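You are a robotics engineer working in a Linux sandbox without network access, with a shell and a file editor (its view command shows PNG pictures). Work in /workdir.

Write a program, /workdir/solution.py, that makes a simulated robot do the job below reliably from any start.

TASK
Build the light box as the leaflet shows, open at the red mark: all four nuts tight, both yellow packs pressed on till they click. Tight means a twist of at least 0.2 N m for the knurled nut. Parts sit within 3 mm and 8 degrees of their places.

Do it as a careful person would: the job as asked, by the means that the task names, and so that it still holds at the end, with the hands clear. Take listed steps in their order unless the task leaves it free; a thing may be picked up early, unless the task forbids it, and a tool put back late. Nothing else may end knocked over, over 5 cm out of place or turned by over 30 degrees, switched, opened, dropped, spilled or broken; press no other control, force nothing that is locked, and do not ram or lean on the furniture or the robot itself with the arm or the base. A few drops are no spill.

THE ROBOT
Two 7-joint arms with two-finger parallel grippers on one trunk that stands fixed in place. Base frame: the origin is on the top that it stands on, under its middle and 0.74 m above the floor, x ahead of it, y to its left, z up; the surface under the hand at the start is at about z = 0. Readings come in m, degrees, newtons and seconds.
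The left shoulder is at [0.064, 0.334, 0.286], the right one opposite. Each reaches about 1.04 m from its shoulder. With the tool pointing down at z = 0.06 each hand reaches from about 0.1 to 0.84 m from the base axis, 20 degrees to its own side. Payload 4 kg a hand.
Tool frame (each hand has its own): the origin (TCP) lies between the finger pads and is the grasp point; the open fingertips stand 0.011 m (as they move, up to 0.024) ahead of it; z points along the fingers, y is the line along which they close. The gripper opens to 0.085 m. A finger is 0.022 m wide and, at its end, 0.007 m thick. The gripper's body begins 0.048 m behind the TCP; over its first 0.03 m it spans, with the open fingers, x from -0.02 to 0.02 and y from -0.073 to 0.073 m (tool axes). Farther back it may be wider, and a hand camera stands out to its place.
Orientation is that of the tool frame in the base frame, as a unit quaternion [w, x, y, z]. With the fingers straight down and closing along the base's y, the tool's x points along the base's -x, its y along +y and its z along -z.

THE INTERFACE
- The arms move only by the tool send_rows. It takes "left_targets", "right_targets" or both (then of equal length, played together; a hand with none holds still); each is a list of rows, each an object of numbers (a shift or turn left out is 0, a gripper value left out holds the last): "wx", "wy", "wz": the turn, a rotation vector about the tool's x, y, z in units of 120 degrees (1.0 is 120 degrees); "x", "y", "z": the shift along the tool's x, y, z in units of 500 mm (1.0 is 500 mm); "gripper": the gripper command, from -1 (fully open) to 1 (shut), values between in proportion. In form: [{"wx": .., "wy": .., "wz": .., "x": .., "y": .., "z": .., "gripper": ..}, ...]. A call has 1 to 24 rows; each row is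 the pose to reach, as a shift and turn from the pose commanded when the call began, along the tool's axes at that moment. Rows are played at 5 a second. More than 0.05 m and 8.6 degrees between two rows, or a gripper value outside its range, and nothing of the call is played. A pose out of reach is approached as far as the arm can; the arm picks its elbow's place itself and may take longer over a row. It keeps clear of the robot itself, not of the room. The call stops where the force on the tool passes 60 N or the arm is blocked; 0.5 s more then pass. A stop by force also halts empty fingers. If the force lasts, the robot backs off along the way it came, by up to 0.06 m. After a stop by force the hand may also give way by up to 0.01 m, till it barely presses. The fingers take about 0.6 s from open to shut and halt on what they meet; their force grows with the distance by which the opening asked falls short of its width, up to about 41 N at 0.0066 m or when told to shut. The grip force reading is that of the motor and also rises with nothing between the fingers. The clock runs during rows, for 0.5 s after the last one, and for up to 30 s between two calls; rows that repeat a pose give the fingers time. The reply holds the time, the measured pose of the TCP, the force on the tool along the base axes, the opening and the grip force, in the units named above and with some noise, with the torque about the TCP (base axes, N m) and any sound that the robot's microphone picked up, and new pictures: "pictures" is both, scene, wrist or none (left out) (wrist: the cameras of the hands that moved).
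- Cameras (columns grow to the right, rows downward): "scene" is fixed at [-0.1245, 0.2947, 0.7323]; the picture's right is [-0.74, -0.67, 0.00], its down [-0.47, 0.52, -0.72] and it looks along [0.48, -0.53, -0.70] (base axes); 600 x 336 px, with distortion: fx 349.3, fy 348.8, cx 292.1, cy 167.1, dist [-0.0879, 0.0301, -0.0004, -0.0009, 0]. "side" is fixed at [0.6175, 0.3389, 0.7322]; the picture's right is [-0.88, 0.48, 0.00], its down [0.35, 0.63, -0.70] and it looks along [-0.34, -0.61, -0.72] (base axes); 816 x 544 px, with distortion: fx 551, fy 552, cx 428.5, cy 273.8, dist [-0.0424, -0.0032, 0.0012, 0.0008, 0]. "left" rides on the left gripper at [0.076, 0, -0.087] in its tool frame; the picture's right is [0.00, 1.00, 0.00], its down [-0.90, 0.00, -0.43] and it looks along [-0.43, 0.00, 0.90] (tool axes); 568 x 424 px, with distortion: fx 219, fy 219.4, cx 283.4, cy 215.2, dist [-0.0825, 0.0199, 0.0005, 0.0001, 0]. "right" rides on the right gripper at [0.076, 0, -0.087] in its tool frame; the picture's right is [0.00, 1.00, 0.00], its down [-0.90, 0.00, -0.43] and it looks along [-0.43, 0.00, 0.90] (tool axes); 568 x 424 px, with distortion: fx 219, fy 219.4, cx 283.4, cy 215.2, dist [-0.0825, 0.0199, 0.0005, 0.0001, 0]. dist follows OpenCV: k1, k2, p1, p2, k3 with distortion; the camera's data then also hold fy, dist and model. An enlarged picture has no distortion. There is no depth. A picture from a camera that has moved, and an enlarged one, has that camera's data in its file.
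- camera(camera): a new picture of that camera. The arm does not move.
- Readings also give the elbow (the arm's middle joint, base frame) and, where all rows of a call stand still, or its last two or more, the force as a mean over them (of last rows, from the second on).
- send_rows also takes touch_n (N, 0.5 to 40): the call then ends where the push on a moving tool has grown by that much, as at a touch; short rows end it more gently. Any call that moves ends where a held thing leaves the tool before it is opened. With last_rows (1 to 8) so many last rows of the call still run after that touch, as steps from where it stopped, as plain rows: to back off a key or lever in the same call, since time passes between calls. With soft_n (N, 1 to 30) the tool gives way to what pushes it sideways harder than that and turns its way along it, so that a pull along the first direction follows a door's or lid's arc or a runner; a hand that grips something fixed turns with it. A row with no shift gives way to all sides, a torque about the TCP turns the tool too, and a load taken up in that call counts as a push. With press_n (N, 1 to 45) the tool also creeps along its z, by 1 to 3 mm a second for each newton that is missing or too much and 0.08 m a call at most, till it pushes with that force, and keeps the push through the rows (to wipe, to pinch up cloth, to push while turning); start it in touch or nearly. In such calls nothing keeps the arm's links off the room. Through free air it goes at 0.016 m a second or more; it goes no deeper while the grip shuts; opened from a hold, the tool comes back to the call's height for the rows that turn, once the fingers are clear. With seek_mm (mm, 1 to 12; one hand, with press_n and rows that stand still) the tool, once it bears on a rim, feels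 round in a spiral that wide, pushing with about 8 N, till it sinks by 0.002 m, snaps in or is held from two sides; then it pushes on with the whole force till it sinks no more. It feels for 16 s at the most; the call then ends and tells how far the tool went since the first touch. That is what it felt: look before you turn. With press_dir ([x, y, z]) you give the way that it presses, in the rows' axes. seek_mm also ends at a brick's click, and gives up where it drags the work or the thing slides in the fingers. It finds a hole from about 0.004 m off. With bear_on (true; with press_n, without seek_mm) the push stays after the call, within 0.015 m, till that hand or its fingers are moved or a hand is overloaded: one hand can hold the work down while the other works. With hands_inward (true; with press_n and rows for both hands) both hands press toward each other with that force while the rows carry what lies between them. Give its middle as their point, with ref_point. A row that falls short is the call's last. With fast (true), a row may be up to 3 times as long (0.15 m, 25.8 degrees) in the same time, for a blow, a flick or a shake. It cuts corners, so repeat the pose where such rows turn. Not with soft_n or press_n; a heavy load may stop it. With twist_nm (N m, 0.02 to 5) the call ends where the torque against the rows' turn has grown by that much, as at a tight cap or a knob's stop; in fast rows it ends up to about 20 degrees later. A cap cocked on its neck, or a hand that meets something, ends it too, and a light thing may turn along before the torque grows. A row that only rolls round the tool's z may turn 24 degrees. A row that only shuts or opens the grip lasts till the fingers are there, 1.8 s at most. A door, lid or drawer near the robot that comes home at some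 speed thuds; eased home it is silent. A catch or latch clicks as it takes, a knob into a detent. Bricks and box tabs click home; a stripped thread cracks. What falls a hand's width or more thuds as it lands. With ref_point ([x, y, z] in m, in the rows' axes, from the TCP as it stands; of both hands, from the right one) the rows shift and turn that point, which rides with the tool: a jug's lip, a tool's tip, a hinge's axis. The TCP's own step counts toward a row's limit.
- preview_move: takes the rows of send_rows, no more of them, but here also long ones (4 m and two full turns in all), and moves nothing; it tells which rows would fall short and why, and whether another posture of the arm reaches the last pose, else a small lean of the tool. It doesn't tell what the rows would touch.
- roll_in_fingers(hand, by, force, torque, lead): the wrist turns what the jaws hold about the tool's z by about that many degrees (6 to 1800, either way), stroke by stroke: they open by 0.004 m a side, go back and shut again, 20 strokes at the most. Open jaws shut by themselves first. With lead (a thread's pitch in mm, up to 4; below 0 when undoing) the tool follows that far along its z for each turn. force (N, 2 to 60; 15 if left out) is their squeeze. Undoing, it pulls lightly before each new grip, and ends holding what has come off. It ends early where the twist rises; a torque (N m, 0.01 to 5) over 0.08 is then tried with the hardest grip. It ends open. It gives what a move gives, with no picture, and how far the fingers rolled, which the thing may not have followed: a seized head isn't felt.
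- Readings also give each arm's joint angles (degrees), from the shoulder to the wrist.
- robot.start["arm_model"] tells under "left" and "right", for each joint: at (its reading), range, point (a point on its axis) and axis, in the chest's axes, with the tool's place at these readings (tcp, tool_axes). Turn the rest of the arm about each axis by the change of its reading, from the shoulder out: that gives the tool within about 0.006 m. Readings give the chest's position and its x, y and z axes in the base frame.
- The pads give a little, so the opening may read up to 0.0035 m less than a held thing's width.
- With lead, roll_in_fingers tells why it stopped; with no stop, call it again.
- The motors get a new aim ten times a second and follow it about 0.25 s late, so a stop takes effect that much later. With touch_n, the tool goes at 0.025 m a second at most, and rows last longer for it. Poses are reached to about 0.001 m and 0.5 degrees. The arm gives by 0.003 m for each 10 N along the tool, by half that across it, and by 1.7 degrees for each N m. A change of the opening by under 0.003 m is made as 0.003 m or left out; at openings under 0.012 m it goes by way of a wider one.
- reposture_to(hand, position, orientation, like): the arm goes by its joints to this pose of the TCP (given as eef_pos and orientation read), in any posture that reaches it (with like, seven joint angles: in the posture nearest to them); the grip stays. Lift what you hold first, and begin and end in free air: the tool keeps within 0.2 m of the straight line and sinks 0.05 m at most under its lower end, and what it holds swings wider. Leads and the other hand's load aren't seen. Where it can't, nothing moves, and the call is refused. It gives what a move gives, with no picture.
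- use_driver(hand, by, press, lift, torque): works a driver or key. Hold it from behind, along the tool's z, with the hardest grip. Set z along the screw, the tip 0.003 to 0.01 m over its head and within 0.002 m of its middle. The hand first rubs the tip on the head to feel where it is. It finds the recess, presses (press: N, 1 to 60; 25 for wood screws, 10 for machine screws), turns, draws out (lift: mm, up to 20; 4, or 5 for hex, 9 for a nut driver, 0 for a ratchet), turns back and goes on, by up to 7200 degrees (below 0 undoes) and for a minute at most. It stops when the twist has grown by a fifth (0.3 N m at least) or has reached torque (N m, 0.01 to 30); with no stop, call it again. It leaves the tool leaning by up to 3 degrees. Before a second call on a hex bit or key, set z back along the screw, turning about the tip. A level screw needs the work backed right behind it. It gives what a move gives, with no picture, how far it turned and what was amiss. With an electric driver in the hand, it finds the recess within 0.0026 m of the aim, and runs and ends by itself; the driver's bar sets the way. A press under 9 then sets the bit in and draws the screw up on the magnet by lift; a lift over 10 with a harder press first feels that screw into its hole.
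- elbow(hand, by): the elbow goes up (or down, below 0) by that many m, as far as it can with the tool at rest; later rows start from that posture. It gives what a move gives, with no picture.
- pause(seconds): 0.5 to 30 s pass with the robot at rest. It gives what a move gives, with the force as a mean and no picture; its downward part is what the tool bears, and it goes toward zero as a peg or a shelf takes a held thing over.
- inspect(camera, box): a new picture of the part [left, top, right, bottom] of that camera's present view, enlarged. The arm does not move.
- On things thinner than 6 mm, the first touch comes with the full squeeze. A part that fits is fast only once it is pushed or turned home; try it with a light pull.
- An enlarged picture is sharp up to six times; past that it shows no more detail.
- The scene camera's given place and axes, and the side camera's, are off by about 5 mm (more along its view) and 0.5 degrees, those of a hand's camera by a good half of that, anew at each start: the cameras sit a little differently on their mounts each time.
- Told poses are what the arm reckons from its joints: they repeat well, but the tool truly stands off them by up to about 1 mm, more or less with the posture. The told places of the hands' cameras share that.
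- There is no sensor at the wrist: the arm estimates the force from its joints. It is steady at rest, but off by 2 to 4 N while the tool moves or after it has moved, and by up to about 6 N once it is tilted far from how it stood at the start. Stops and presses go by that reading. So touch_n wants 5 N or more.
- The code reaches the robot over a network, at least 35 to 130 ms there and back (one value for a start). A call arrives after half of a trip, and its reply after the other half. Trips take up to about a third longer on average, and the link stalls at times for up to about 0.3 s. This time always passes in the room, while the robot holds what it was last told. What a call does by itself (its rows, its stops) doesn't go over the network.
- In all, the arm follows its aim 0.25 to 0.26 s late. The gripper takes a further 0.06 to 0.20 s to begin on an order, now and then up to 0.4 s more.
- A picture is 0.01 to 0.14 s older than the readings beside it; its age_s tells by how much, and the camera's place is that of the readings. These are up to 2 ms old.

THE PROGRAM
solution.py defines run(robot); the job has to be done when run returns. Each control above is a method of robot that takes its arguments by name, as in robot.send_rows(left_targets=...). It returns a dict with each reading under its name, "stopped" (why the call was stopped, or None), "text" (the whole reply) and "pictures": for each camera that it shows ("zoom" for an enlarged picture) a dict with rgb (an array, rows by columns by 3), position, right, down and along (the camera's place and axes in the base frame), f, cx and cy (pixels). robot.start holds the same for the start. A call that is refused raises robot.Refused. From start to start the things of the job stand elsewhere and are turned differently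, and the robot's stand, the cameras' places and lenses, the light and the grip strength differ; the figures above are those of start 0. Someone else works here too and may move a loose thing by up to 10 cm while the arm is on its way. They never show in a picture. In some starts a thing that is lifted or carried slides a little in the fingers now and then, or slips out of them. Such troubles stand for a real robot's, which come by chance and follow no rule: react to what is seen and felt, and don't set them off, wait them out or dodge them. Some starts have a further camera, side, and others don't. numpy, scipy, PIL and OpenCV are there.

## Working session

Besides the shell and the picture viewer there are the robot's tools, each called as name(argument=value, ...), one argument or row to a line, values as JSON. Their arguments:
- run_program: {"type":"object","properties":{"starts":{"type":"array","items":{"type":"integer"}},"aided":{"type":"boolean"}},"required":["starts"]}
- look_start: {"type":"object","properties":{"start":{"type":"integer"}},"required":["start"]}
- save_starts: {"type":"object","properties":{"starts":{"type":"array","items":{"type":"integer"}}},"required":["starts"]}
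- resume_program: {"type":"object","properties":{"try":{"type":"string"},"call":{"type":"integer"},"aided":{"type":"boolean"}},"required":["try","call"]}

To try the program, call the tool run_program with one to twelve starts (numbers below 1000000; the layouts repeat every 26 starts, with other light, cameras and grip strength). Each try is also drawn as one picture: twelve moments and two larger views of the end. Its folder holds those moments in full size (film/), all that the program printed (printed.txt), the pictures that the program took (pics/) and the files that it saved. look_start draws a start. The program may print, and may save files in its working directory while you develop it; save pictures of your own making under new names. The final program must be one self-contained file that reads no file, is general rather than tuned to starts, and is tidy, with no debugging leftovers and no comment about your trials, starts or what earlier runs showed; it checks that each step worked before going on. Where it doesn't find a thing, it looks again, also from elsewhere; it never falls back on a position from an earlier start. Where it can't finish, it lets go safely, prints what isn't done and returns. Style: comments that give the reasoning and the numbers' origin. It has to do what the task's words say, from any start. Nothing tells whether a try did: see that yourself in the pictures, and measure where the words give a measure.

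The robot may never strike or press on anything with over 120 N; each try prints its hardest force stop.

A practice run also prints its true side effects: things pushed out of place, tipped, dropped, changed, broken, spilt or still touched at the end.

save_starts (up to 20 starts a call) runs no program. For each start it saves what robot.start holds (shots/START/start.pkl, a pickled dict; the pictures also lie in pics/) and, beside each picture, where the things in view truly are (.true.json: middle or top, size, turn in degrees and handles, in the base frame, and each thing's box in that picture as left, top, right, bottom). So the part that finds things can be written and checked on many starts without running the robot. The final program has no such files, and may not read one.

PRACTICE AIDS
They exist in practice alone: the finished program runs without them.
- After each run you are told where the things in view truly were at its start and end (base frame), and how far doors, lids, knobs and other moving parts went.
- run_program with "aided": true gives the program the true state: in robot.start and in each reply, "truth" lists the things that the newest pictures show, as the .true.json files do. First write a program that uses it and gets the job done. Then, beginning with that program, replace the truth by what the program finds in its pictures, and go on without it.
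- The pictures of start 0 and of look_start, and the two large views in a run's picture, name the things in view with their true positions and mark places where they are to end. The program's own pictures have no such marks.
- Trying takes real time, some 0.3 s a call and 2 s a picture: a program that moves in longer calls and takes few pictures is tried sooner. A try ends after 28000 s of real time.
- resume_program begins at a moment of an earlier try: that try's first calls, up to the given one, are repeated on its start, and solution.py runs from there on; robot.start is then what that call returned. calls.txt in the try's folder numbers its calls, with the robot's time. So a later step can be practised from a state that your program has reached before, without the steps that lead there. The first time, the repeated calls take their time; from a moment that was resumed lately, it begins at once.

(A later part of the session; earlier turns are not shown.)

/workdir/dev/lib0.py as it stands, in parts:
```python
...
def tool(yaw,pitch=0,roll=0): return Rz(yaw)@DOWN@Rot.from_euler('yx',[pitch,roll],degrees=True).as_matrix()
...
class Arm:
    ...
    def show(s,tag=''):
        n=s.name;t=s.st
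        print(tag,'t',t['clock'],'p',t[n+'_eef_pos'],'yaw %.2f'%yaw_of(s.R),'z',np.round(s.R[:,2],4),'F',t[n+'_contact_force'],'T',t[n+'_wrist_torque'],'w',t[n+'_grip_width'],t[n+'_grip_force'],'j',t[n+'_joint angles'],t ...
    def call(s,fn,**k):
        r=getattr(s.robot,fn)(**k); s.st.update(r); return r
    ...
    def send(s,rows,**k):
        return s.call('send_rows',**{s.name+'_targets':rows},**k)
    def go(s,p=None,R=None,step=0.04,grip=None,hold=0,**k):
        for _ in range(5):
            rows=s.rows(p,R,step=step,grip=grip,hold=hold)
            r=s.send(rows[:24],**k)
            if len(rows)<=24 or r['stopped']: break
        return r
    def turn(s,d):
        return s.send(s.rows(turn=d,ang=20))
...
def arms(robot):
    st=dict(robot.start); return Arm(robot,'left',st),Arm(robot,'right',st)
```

View /workdir/view/s1.png

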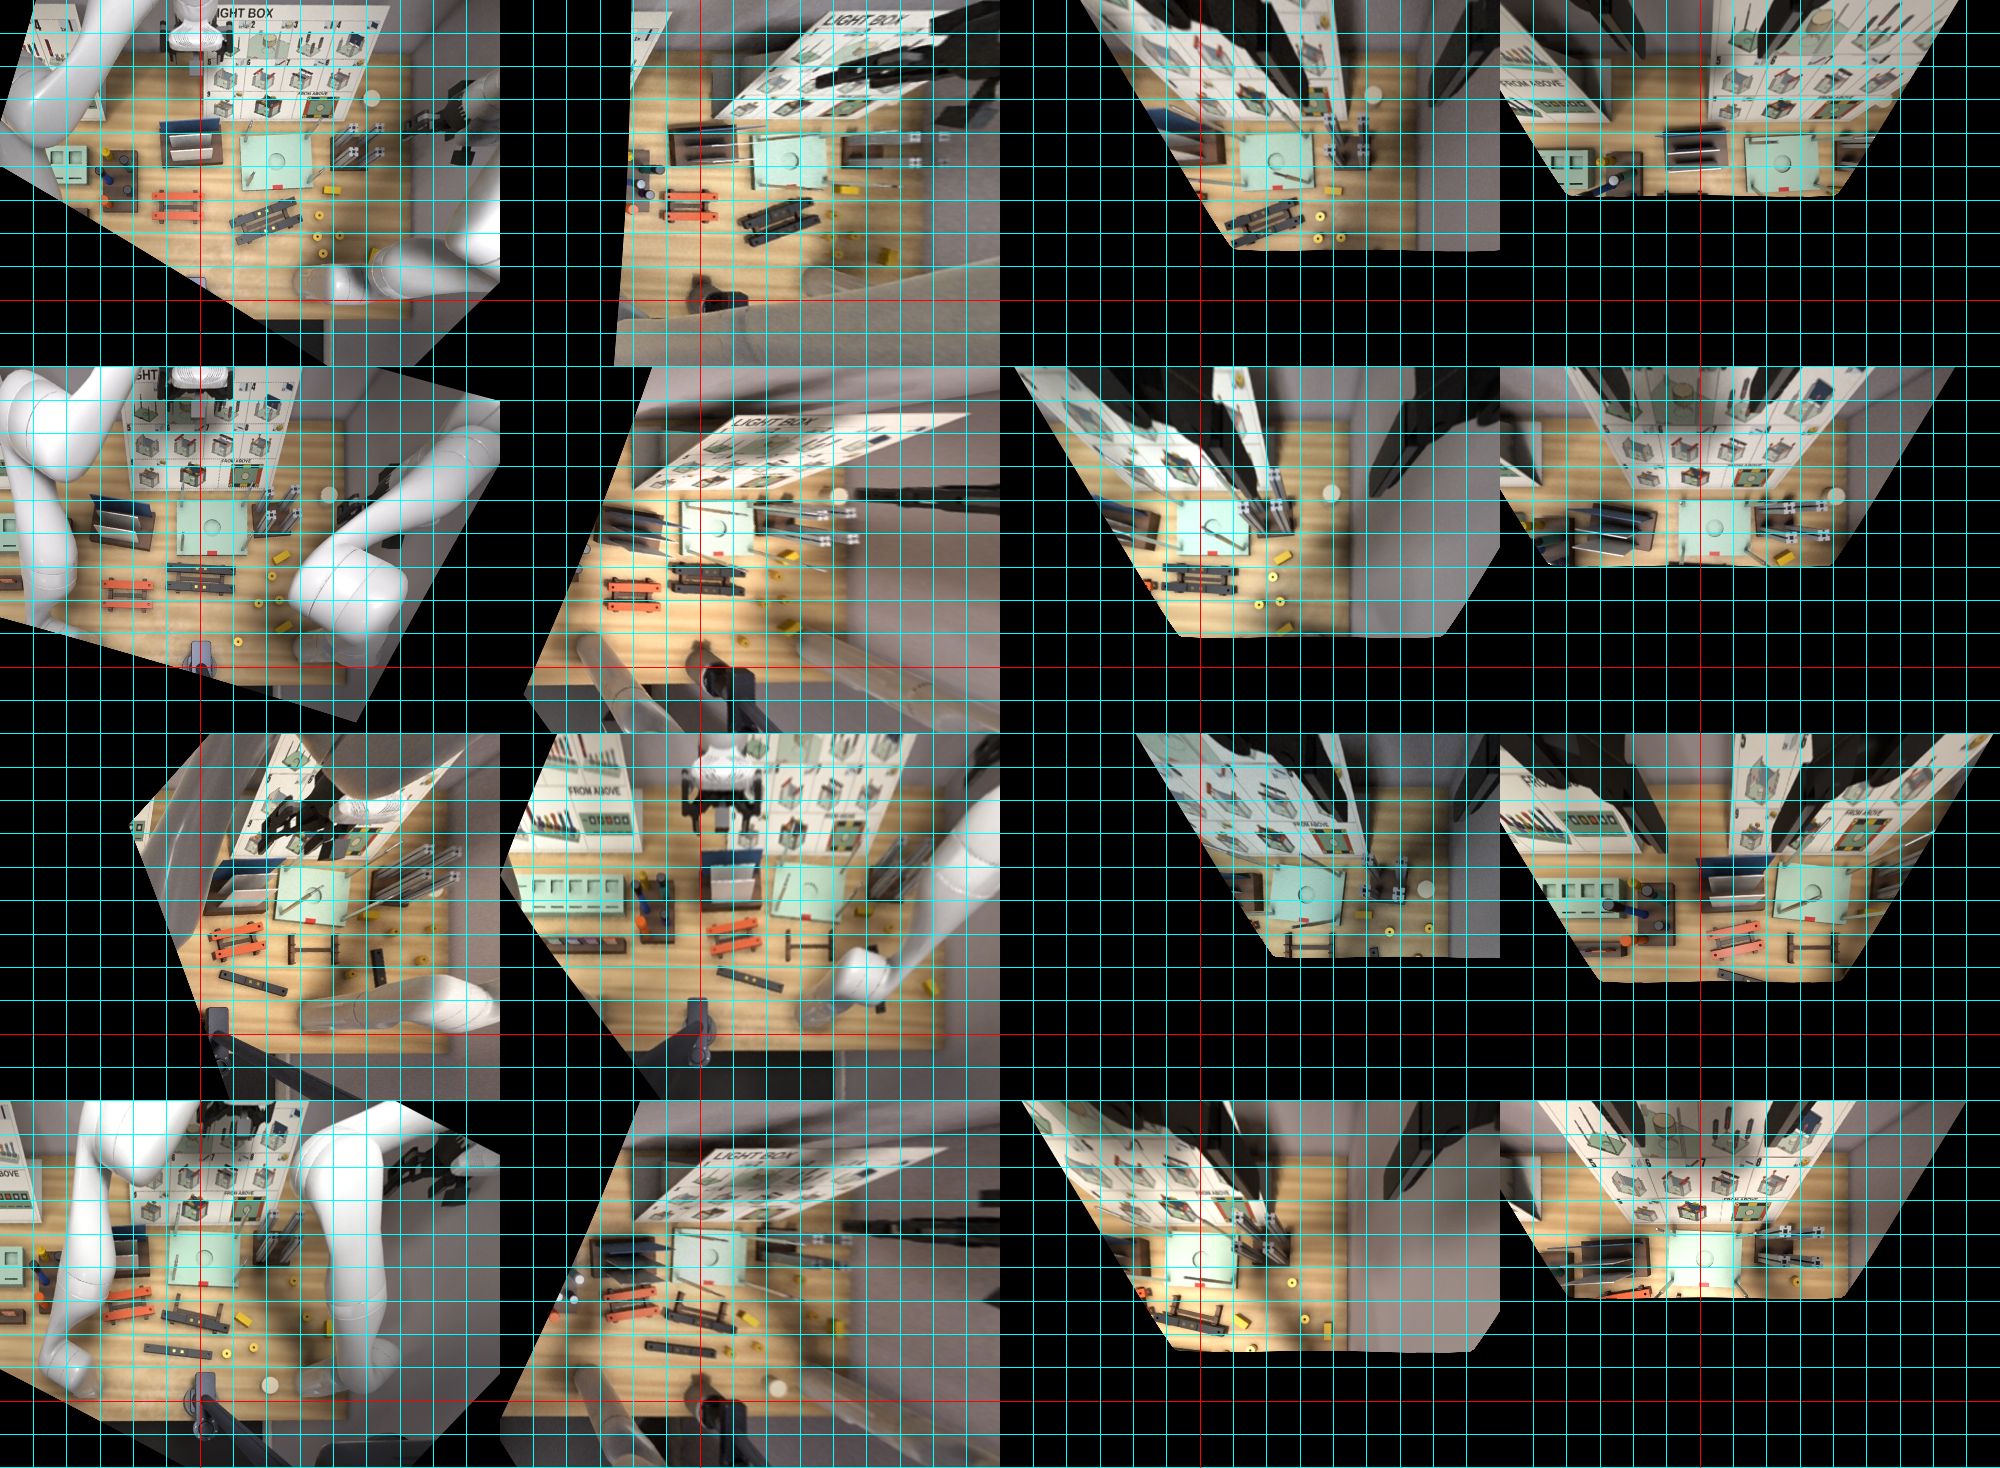

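```bash
cd /workdir; cat >> dev/lib0.py <<'E'
def quat(R):
    q=Rot.from_matrix(R).as_quat(); return [float(q[3]),float(q[0]),float(q[1]),float(q[2])]
def fk(model,q,chest=np.array([0,0,0.2858])):
    R=np.eye(3);t=np.zeros(3);pts=[];axs=[]
    for a,p,d in zip(model['axis'],model['point'],np.array(q)-model['at']):
        a=R@np.array(a);p=R@np.array(p)+t;pts.append(p+chest);axs.append(a)
        Q=Rot.from_rotvec(a/np.linalg.norm(a)*d,degrees=True).as_matrix()
        R=Q@R;t=Q@(t-p)+p
    return R@np.array(model['tcp'])+t+chest,R@np.array(model['tool_axes']).T,np.array(pts),np.array(axs)
def ik(model,p,R,q0):
    from scipy.optimize import least_squares
    def f(q):
        a,b,_,_=fk(model,q)
        return np.r_[(a-p)*1000,Rot.from_matrix(b.T@R).as_rotvec(degrees=True)*5,q[2]*0.1]
    return least_squares(f,np.array(q0,float)).x
E
cat > dev/x1.py <<'E'
def run(robot):
    L,A=arms(robot); M=robot.start['arm_model']
    def rp(X,p,R,q0):
        q=ik(M[X.name],np.array(p),R,q0); t=time.time()
        r=X.call('reposture_to',hand=X.name,position=list(map(float,p)),orientation=quat(R),like=[float(v) for v in q])
        print('want',np.round(q,1),'real',round(time.time()-t,1),r['text'].split('\n')[0]); X.show('rp'); print(X.st[X.name+'_elbow'])
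        return r
    r=rp(L,[0.3,0.45,0.35],tool(180),[-20,10,0,100,0,70,0]); print(r['text'])
    rp(A,[0.42,-0.236,0.25],tool(180),[10,10,0,100,0,70,0])
    rp(A,[0.42,-0.236,0.25],tool(90),[10,10,0,100,0,70,-90])
    # fine positioning with tracked command
    p0=A.p;R=tool(90)
    def rel(d,n=1,hold=0):
        rows=[dict(x=float(a[0]/.5),y=float(a[1]/.5),z=float(a[2]/.5)) for a in [R.T@np.array(d)*(i+1)/n for i in range(n)]]
        A.send(rows+rows[-1:]*hold)
    c=np.array([0.42,-0.236,0.25])
    def step(d,n=1,hold=0):
        nonlocal c
        c=c+np.array(d)/1000; rel(np.array(d)/1000,n,hold)
        print(d,'err',np.round((A.p-c)*1000,1),np.round(Rot.from_matrix(A.R@R.T).as_rotvec(degrees=True),2),A.st['right_contact_force'],A.st['right_wrist_torque'],A.st['clock'])
    step([0,0,0])
    for d in ([0,0,-20],[0,0,-5],[0,0,-5],[0,0,0],[.5,0,0],[.5,0,0],[.5,0,0],[-.5,0,0],[-.5,0,0],[-.5,0,0],[-.5,0,0],[0,.5,0],[0,.5,0],[0,.5,0],[0,-.5,0],[0,-.5,0],[0,-.5,0],[0,-.5,0],[0,0,20],[0,0,0],[20,0,0],[0,0,-10],[0,20,0],[0,0,-10],[0,-20,0],[0,0,-10],[-20,0,0],[0,0,10],[0,0,0]): step(d)
    step([0,0,0],hold=10)
    for d in ([0,0,30],[0,0,-30],[30,0,0],[-30,0,0],[0,30,0],[0,-30,0]): step(d,n=8,hold=3)
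    A.show()
    A.turn(180);A.show();print(A.st['right_elbow'])
    A.call('elbow',hand='right',by=0.1);A.show();print(A.st['right_elbow'])
    A.go([0.3,0.1,0.25]);A.show();print(A.st['right_elbow'])
    A.go([0.25,-0.36,0.25]);A.show();print(A.st['right_elbow'])
    A.go([0.25,-0.36,0.1],tool(180,20));A.show();print(A.st['right_elbow'])
    robot.camera(camera='side');robot.camera(camera='right');robot.camera(camera='scene')
E
cat dev/lib0.py dev/x1.py > solution.py
```

```text
(no output)
```

run_program(
  starts=[1],
  aided=true,
)

```text
start 1: the program ran to its end; ended at 76 s after 48 calls; force stops 0; side effects: none; picture: runs/007_start1/film.png
truly, at the start (base frame, m): light box base middle [0.414, -0.236, 0.078], turned -87.0 degrees; grooved post middle [0.472, -0.42, 0.065], turned -90.0 degrees; grooved post middle [0.472, -0.49, 0.065], turned -90.0 degrees; grooved post middle [0.408, -0.42, 0.065], turned -90.0 degrees; grooved post middle [0.408, -0.49, 0.065], turned -90.0 degrees; diffuser panel middle [0.416, 0.013, 0.059], turned -86.0 degrees; diffuser panel middle [0.456, 0.015, 0.059], turned -86.0 degrees; backdrop panel middle [0.496, 0.018, 0.059], turned -86.0 degrees; sample puck middle [0.598, -0.515, 0.012], turned -166.0 degrees; top rail middle [0.253, 0.055, 0.016], turned -90.0 degrees; light bar middle [0.212, -0.214, 0.02], turned -69.0 degrees; top rail middle [0.309, 0.054, 0.016], turned -90.0 degrees; light bar middle [0.263, -0.195, 0.02], turned -69.0 degrees; knurled nut middle [0.143, -0.374, 0.008], turned 174.0 degrees; knurled nut middle [0.196, -0.423, 0.008], turned -49.0 degrees; knurled nut middle [0.255, -0.363, 0.008], turned -104.0 degrees
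truly, at the end (base frame, m): light box base middle [0.414, -0.236, 0.078], turned -87.0 degrees; grooved post middle [0.472, -0.42, 0.065], turned -90.0 degrees; grooved post middle [0.472, -0.49, 0.065], turned -90.0 degrees; grooved post middle [0.408, -0.42, 0.065], turned -90.0 degrees; grooved post middle [0.408, -0.49, 0.065], turned -90.0 degrees; diffuser panel middle [0.416, 0.013, 0.059], turned -86.0 degrees; diffuser panel middle [0.456, 0.015, 0.059], turned -86.0 degrees; backdrop panel middle [0.496, 0.018, 0.059], turned -86.0 degrees; sample puck middle [0.598, -0.515, 0.012], turned -166.0 degrees; top rail middle [0.253, 0.055, 0.016], turned -90.0 degrees; light bar middle [0.212, -0.214, 0.02], turned -69.0 degrees; top rail middle [0.309, 0.054, 0.016], turned -90.0 degrees; light bar middle [0.263, -0.195, 0.02], turned -69.0 degrees; knurled nut middle [0.143, -0.374, 0.008], turned 174.0 degrees; knurled nut middle [0.196, -0.423, 0.008], turned -49.0 degrees; knurled nut middle [0.255, -0.363, 0.008], turned -104.0 degrees
 -0.2] [-0.27, 0.28, 0.15] 38.3
[0, -20, 0] err [ 0.1 -0.2 -0.3] [ 0.08 -0.08  0.16] [0.4, 2.1, 0.1] [-0.45, 0.37, -0.06] 39.0
[0, 0, -10] err [-0.1  0.  -0.5] [ 0.08 -0.08  0.16] [0.4, 0.9, 0.3] [-0.31, 0.02, 0.12] 39.8
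[-20, 0, 0] err [-0.2 -0.1  0.5] [-0.   -0.16  0.16] [2.3, 0.5, 0.8] [-0.09, 0.35, -0.11] 40.6
[0, 0, 10] err [-0.4 -0.3 -0.3] [ 0.08 -0.08  0.16] [1.8, -0.6, -0.9] [-0.03, 0.3, -0.25] 41.3
[0, 0, 0] err [-0.2 -0.3 -0.6] [ 0.08 -0.08  0.16] [1.6, -0.5, -0.8] [-0.06, 0.26, -0.24] 42.1
[0, 0, 0] err [-0.2 -0.3 -0.5] [ 0.08 -0.08  0.16] [1.8, -0.5, -0.8] [-0.04, 0.29, -0.22] 44.9
[0, 0, 30] err [ 0.  -0.4  0. ] [ 0.08 -0.08  0.16] [0.8, 0.7, 0.0] [-0.26, 0.19, -0.11] 47.6
[0, 0, -30] err [ 0.  -0.3 -0.1] [ 0.08 -0.08  0.16] [-0.1, 0.3, -0.5] [-0.02, 0.08, 0.2] 50.4
[30, 0, 0] err [ 0.  -0.3  0. ] [ 0.08 -0.08  0.16] [-1.3, 1.1, -0.9] [-0.36, -0.1, -0.1] 53.2
[-30, 0, 0] err [0.  0.  0.4] [ 0.08 -0.08  0.16] [1.0, 1.4, -0.6] [-0.2, 0.16, -0.19] 55.9
[0, 30, 0] err [ 0.3 -0.2  0.6] [ 0.08 -0.08  0.16] [0.5, -0.8, -0.5] [-0.09, 0.03, -0.12] 58.9
[0, -30, 0] err [0.5 0.1 0.1] [ 0.08 -0.08  0.16] [2.5, 1.0, -0.8] [-0.26, 0.59, -0.15] 61.6
 t 61.6 p [0.42, -0.2364, 0.2201] yaw 90.16 z [ 0.0014  0.0014 -1.    ] F [2.5, 1.0, -0.8] T [-0.26, 0.59, -0.15] w 0.0852 0.1 j [16.1, 14.1, 2.1, 107.4, -0.6, 58.4, -103.5] None
 t 64.6 p [0.4198, -0.2365, 0.2198] yaw -89.68 z [ 0.0042  0.0071 -1.    ] F [1.9, 0.7, -1.6] T [-0.22, 0.22, -0.14] w 0.0852 0.0 j [-34.8, 58.2, -102.8, 106.0, 56.1, 91.6, 14.9] None
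[0.3431, -0.5429, 0.513]
 t 66.2 p [0.419, -0.2365, 0.2198] yaw -89.84 z [ 0.0014 -0.0014 -1.    ] F [0.3, 1.7, -0.8] T [-0.4, 0.07, -0.16] w 0.0852 0.1 j [-36.7, 39.0, -82.4, 105.8, 40.8, 73.1, 32.5] None
[0.2621, -0.494, 0.6171]
 t 69.3 p [0.3018, 0.1, 0.2507] yaw -89.84 z [ 0.0014 -0.0014 -1.    ] F [0.9, 0.3, -0.1] T [-0.2, 0.21, -0.12] w 0.0852 0.1 j [27.0, 42.4, -65.1, 79.2, 38.3, 82.0, -1.1] None
[0.3129, -0.211, 0.601]
 t 73.0 p [0.255, -0.2973, 0.2502] yaw -89.11 z [ 0.0128 -0.007  -0.9999] F [0.3, 0.7, 1.6] T [-0.12, 0.24, -0.03] w 0.0852 0.1 j [-70.5, 39.0, -123.1, 126.8, 33.3, 79.1, 24.4] stopped in row 12 (right hand): the arm was blocked (upper arm on something outside); the commanded pose is now the measured one
[0.132, -0.581, 0.6157]
 t 75.7 p [0.2526, -0.3293, 0.1734] yaw -136.02 z [ 0.1792  0.0666 -0.9816] F [0.5, 1.2, -1.2] T [-0.18, 0.21, -0.11] w 0.0852 0.1 j [-96.4, 32.9, -119.5, 145.0, 40.6, 48.0, -7.0] None
[0.0201, -0.551, 0.6421]
```

```bash
cd /workdir; head -62 runs/007_start1/printed.txt | cut -c1-230
```

```text
want [-26.8  -5.8   0.  104.1  -0.   81.8  26.8] real 3.2 clock: 6.5
rp t 6.5 p [0.3, 0.4501, 0.3502] yaw -180.00 z [ 0.  0. -1.] F [0.6, 0.8, 1.2] T [-0.16, 0.09, 0.05] w 0.0852 0.0 j [-26.6, -5.8, 0.3, 104.0, 0.0, 81.8, 26.8] None
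[0.0189, 0.316, 0.704]
clock: 6.5
left_eef_pos: [0.3, 0.4501, 0.3502]
left_orientation: [0.0, 1.0, 0.0, 0.0]
left_contact_force: [0.6, 0.8, 1.2]
left_wrist_torque: [-0.16, 0.09, 0.05]
left_grip_width: 0.0852
left_grip_force: 0.0
left_joint angles: [-26.6, -5.8, 0.3, 104.0, 0.0, 81.8, 26.8]
left_elbow: [0.0189, 0.316, 0.704]
right_eef_pos: [0.3796, -0.4991, 0.3073]
right_orientation: [0.0, 0.001, 1.0, 0.0]
right_contact_force: [0.0, 0.1, -0.1]
right_wrist_torque: [0.0, 0.02, -0.02]
right_grip_width: 0.0852
right_grip_force: 0.1
right_joint angles: [0.5, 8.4, 33.3, 98.6, -4.7, 74.5, -146.3]
right_elbow: [0.1251, -0.3361, 0.7021]
chest position: [-0.0, 0.0002, 0.2858]
chest axes: [[1.0, 0.0, 0.0], [0.0, 1.0, 0.0], [0.0, 0.0, 1.0]]
want [ 14.4  12.3   0.  103.7  -0.   64.1 -14.4] real 3.6 clock: 13.8
rp t 13.8 p [0.4201, -0.2363, 0.2499] yaw -179.89 z [-0.002 -0.004 -1.   ] F [0.9, 0.1, -2.0] T [-0.18, 0.04, 0.0] w 0.0852 0.0 j [13.5, 12.4, -1.3, 103.5, 0.5, 64.2, -14.8] None
[0.149, -0.3138, 0.6968]
want [  14.4   12.3   -0.   103.7   -0.    64.1 -104.4] real 2.6 clock: 19.1
rp t 19.1 p [0.4197, -0.2364, 0.2496] yaw 90.16 z [ 0.0014  0.0014 -1.    ] F [-0.5, 1.8, -0.3] T [-0.47, -0.07, -0.03] w 0.0852 0.1 j [15.3, 12.1, 1.1, 103.9, -0.3, 63.8, -103.9] None
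[0.1471, -0.3119, 0.697]
[0, 0, 0] err [-0.3 -0.3 -0.5] [ 0.08 -0.08  0.16] [-0.6, 1.8, -0.5] [-0.48, -0.05, -0.04] 19.9
[0, 0, -20] err [-0.5 -0.1  0.1] [ 0.08 -0.08  0.16] [-1.1, 0.0, -0.4] [-0.13, -0.13, -0.03] 20.6
[0, 0, -5] err [ 0.1 -0.2 -0.5] [ 0.08 -0.08  0.16] [0.8, 1.1, -0.9] [-0.27, 0.07, 0.09] 21.4
[0, 0, -5] err [-0.3 -0.4  0. ] [0.   0.   0.16] [0.1, 1.5, -1.2] [-0.28, 0.05, 0.04] 22.1
[0, 0, 0] err [ 0.  -0.3  0.5] [ 0.08 -0.08  0.16] [0.1, 1.5, -1.0] [-0.26, 0.04, 0.04] 22.9
[0.5, 0, 0] err [-0.5 -0.3  0.5] [ 0.08 -0.08  0.16] [0.1, 1.5, -1.1] [-0.26, 0.02, 0.06] 23.7
[0.5, 0, 0] err [ 0.  -0.4  0.5] [ 0.08 -0.08  0.16] [0.1, 1.8, -1.0] [-0.46, 0.1, -0.04] 24.4
[0.5, 0, 0] err [-0.6 -0.3  0.5] [ 0.08 -0.08  0.16] [0.1, 1.9, -1.0] [-0.48, 0.09, -0.03] 25.2
[-0.5, 0, 0] err [-0.1 -0.3  0.5] [ 0.08 -0.08  0.16] [0.1, 1.9, -1.0] [-0.5, 0.08, -0.03] 26.0
[-0.5, 0, 0] err [ 0.4 -0.3  0.5] [ 0.08 -0.08  0.16] [0.2, 2.0, -1.0] [-0.5, 0.09, -0.03] 26.7
[-0.5, 0, 0] err [ 0.  -0.2  0.6] [ 0.08 -0.08  0.16] [0.6, 1.5, -1.6] [-0.29, 0.14, -0.07] 27.5
[-0.5, 0, 0] err [ 0.6 -0.2  0.6] [ 0.08 -0.08  0.16] [0.5, 1.5, -1.7] [-0.29, 0.16, -0.07] 28.2
[0, 0.5, 0] err [0.5 0.3 0.5] [ 0.08 -0.08  0.16] [0.5, 1.6, -1.6] [-0.22, 0.13, -0.04] 29.1
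[0, 0.5, 0] err [ 0.5 -0.3  0.3] [ 0.08 -0.08  0.16] [0.5, 1.7, -1.5] [-0.25, 0.1, -0.03] 29.9
[0, 0.5, 0] err [-0.2  0.3  0.2] [ 0.08 -0.08  0.32] [1.1, 1.8, -1.0] [-0.22, 0.09, 0.03] 30.6
[0, -0.5, 0] err [0.2 0.3 0.1] [ 0.08 -0.08  0.16] [0.8, 2.0, -0.7] [-0.28, 0.11, -0.04] 31.4
[0, -0.5, 0] err [ 0.  -0.4  0. ] [ 0.08 -0.08  0.16] [1.5, 2.1, -0.7] [-0.33, 0.32, 0.04] 32.1
[0, -0.5, 0] err [0.  0.3 0.2] [ 0.08 -0.08  0.16] [1.8, 2.1, -0.7] [-0.36, 0.38, 0.02] 32.9
[0, -0.5, 0] err [-0.2 -0.4 -0.2] [ 0.08 -0.08  0.16] [1.1, 1.6, -0.2] [-0.34, 0.29, 0.01] 33.7
[0, 0, 20] err [ 0.  -0.5  0.5] [-0.   -0.16  0.16] [0.0, 0.0, -0.6] [-0.12, 0.13, -0.25] 34.5
[0, 0, 0] err [-0.2 -0.4 -0.1] [ 0.08 -0.08  0.16] [0.0, 0.1, -0.7] [-0.15, 0.12, -0.27] 35.2
[20, 0, 0] err [ 0.  -0.1  0.4] [ 0.08 -0.08  0.16] [0.9, -0.4, 0.5] [-0.36, 0.17, -0.14] 36.0
[0, 0, -10] err [ 0.  -0.4 -0.1] [ 0.08 -0.08  0.16] [0.3, 1.1, -0.3] [-0.27, 0.03, -0.01] 36.7
[0, 20, 0] err [-0.1  0.3 -0.2] [-0.08 -0.08  0.16] [0.7, -0.4, -1.1] [-0.08, -0.02, -0.11] 37.5
[0, 0, -10] err [ 0.2 -0.4  0.2] [ 0.08 -0.08  0.16] [0.9, 1.6, -0.2] [-0.27, 0.28, 0.15] 38.3
[0, -20, 0] err [ 0.1 -0.2 -0.3] [ 0.08 -0.08  0.16] [0.4, 2.1, 0.1] [-0.45, 0.37, -0.06] 39.0
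[0, 0, -10] err [-0.1  0.  -0.5] [ 0.08 -0.08  0.16] [0.4, 0.9, 0.3] [-0.31, 0.02, 0.12] 39.8
[-20, 0, 0] err [-0.2 -0.1  0.5] [-0.   -0.16  0.16] [2.3, 0.5, 0.8] [-0.09, 0.35, -0.11] 40.6
[0, 0, 10] err [-0.4 -0.3 -0.3] [ 0.08 -0.08  0.16] [1.8, -0.6, -0.9] [-0.03, 0.3, -0.25] 41.3
[0, 0, 0] err [-0.2 -0.3 -0.6] [ 0.08 -0.08  0.16] [1.6, -0.5, -0.8] [-0.06, 0.26, -0.24] 42.1
[0, 0, 0] err [-0.2 -0.3 -0.5] [ 0.08 -0.08  0.16] [1.8, -0.5, -0.8] [-0.04, 0.29, -0.22] 44.9
[0, 0, 30] err [ 0.  -0.4  0. ] [ 0.08 -0.08  0.16] [0.8, 0.7, 0.0] [-0.26, 0.19, -0.11] 47.6
[0, 0, -30] err [ 0.  -0.3 -0.1] [ 0.08 -0.08  0.16] [-0.1, 0.3, -0.5] [-0.02, 0.08, 0.2] 50.4
[30, 0, 0] err [ 0.  -0.3  0. ] [ 0.08 -0.08  0.16] [-1.3, 1.1, -0.9] [-0.36, -0.1, -0.1] 53.2
```

View /workdir/runs/007_start1/film.png

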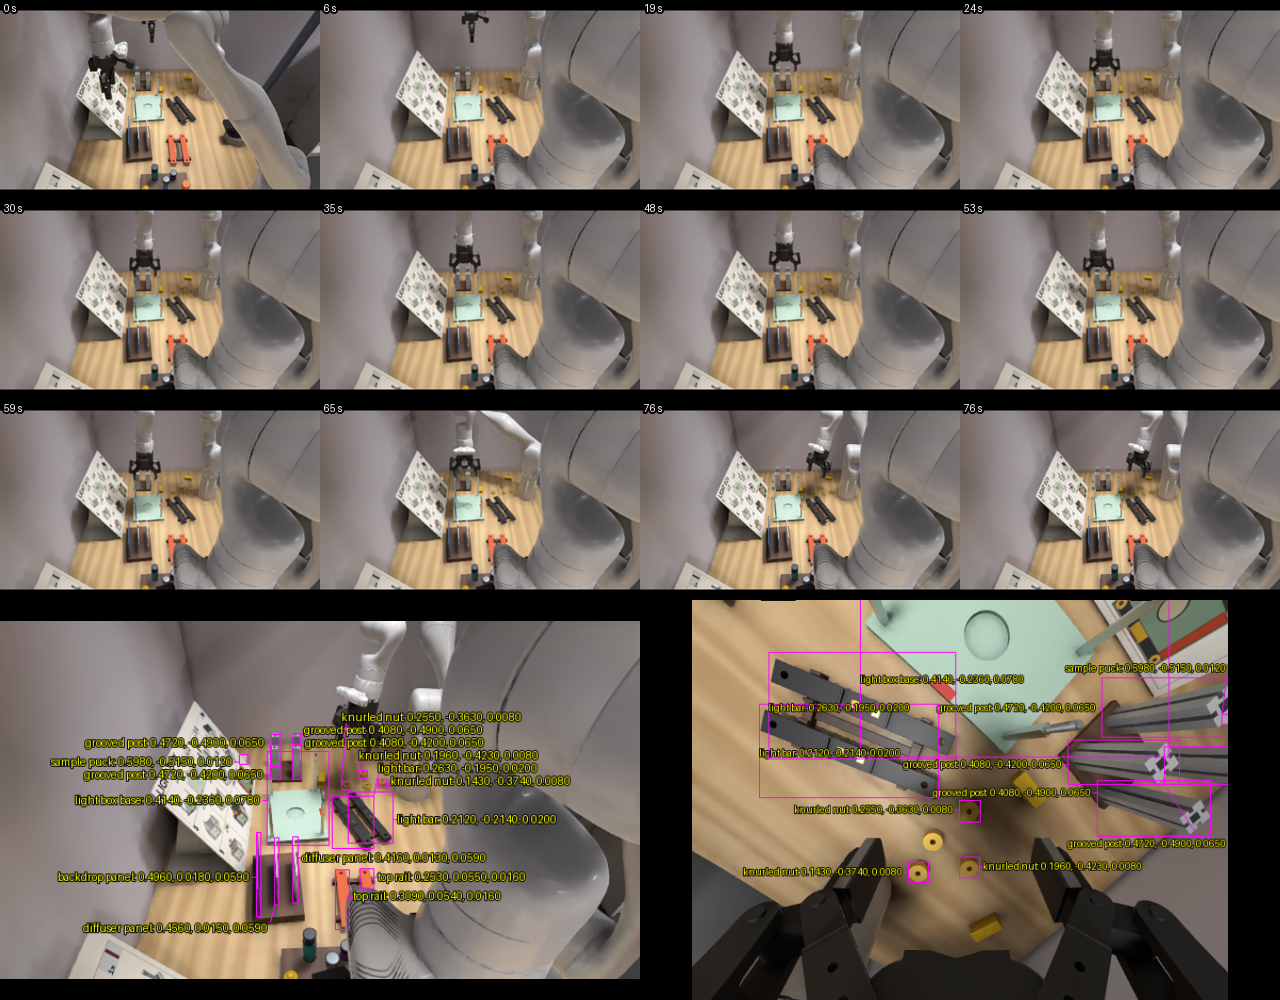

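```bash
cd /workdir; mkdir -p src
cat > src/10_base.py <<'E'
import cv2
import numpy as np
from scipy.spatial.transform import Rotation

MM = 0.001
UP = np.array([0.0, 0.0, 1.0])


class Trouble(Exception):
    """A step went wrong in a way that its caller may try again."""


# ---------------------------------------------------------------- geometry

def frame(p=(0, 0, 0), R=None):
    T = np.eye(4)
    T[:3, 3] = p
    if R is not None:
        T[:3, :3] = R
    return T


def rot(axis, degrees):
    return frame(R=Rotation.from_euler(axis, degrees, degrees=True).as_matrix())


def flat(x, y, z, yaw):
    return frame((x, y, z)) @ rot("z", yaw)


def shifted(T, d):
    return frame(d) @ T


def inv(T):
    return frame(-T[:3, :3].T @ T[:3, 3], T[:3, :3].T)


def apply(T, P):
    return np.asarray(P, float) @ T[:3, :3].T + T[:3, 3]


def twist(v):
    """Six numbers (shift in m, rotation vector in rad) as a frame."""
    return frame(v[:3], Rotation.from_rotvec(v[3:]).as_matrix())


def untwist(T):
    return np.r_[T[:3, 3], Rotation.from_matrix(T[:3, :3]).as_rotvec()]


def yaw_of(T):
    return np.degrees(np.arctan2(T[1, 0], T[0, 0]))


def tilt_of(T):
    return np.degrees(np.arccos(np.clip(T[2, 2], -1, 1)))


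def wrap(angle, period=360.0):
    return (angle + period / 2) % period - period / 2


def apart(A, B):
    return np.linalg.norm(A[:2, 3] - B[:2, 3])


def unit(v):
    return v / np.maximum(np.linalg.norm(v, axis=-1, keepdims=True), 1e-12)


def hand_pose(p, yaw, lean=0.0):
    """Fingers down, the hand camera on the side that yaw points to; lean tips
    the wrist toward the camera's side, about the line along which the jaws close."""
    return flat(*p, yaw) @ rot("y", lean) @ rot("x", 180)
E
cat > dev/x2.py <<'E'
import pickle,time
SH=np.array([0.06,-0.33,0.286])
def joints(T,side=1):
    S=SH*[1,side,1]
    W=T[:3,3]-0.3095*T[:3,2]-S
    az=np.degrees(np.arctan2(W[1],W[0]));d=np.linalg.norm(W);a,b=0.4208,0.3143
    j4=180-np.degrees(np.arccos(np.clip((a*a+b*b-d*d)/(2*a*b),-1,1)))
    j2=np.degrees(np.arccos(W[2]/d)-np.arccos(np.clip((a*a+d*d-b*b)/(2*a*d),-1,1)))
    M=(inv(rot('z',az)@rot('y',j2+j4))@T@rot('z',180))[:3,:3]
    e=Rotation.from_matrix(M).as_euler('ZYZ',degrees=True)
    if abs(e[0])>90: e=np.array([wrap(e[0]+180),-e[1],wrap(e[2]+180)])
    return np.array([az*side,j2,0,j4,-e[0]*side,e[1],-e[2]*side])
def run(robot):
    st=dict(robot.start); log=[]
    def rp(T,hand='right'):
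        q=joints(T,1 if hand=='right' else -1)
        x,y,z,w=Rotation.from_matrix(T[:3,:3]).as_quat()
        r=robot.reposture_to(hand=hand,position=T[:3,3].tolist(),orientation=[w,x,y,z],like=q.tolist())
        st.update(r); print(np.round(q),r[hand+'_joint angles'],r['clock'],r['stopped'])
    def pic(tag,box=None):
        c=(robot.camera(camera='right')['pictures']['right'] if box is None else robot.inspect(camera='right',box=box)['pictures']['zoom'])
        log.append((tag,c,{k:v for k,v in st.items() if k.startswith('right')})); return c
    truth=robot.start['truth']
    rp(hand_pose([0.3,0.55,0.36],40),'left')
    for p,yaw in (([0.45,-0.30,0.36],0),([0.25,-0.30,0.36],0),([0.22,0.0,0.36],0),([0.45,0.02,0.34],0)):
        rp(hand_pose(p,yaw)); pic('survey')
    b=[t for t in truth if t['name']=='light box base'][0]
    x,y,_=b['centre']; az=np.degrees(np.arctan2(y+0.33,x-0.06))
    for dy,z in ((-135,0.21),(-45,0.21),(45,0.21),(135,0.21)):
        rp(hand_pose([x,y,z],az+dy)); pic('cal'); pic('calz',[134,50,434,274])
    pickle.dump((truth,log),open('log.pkl','wb'))
E
cat src/10_base.py dev/x2.py > solution.py
```

```text
(no output)
```

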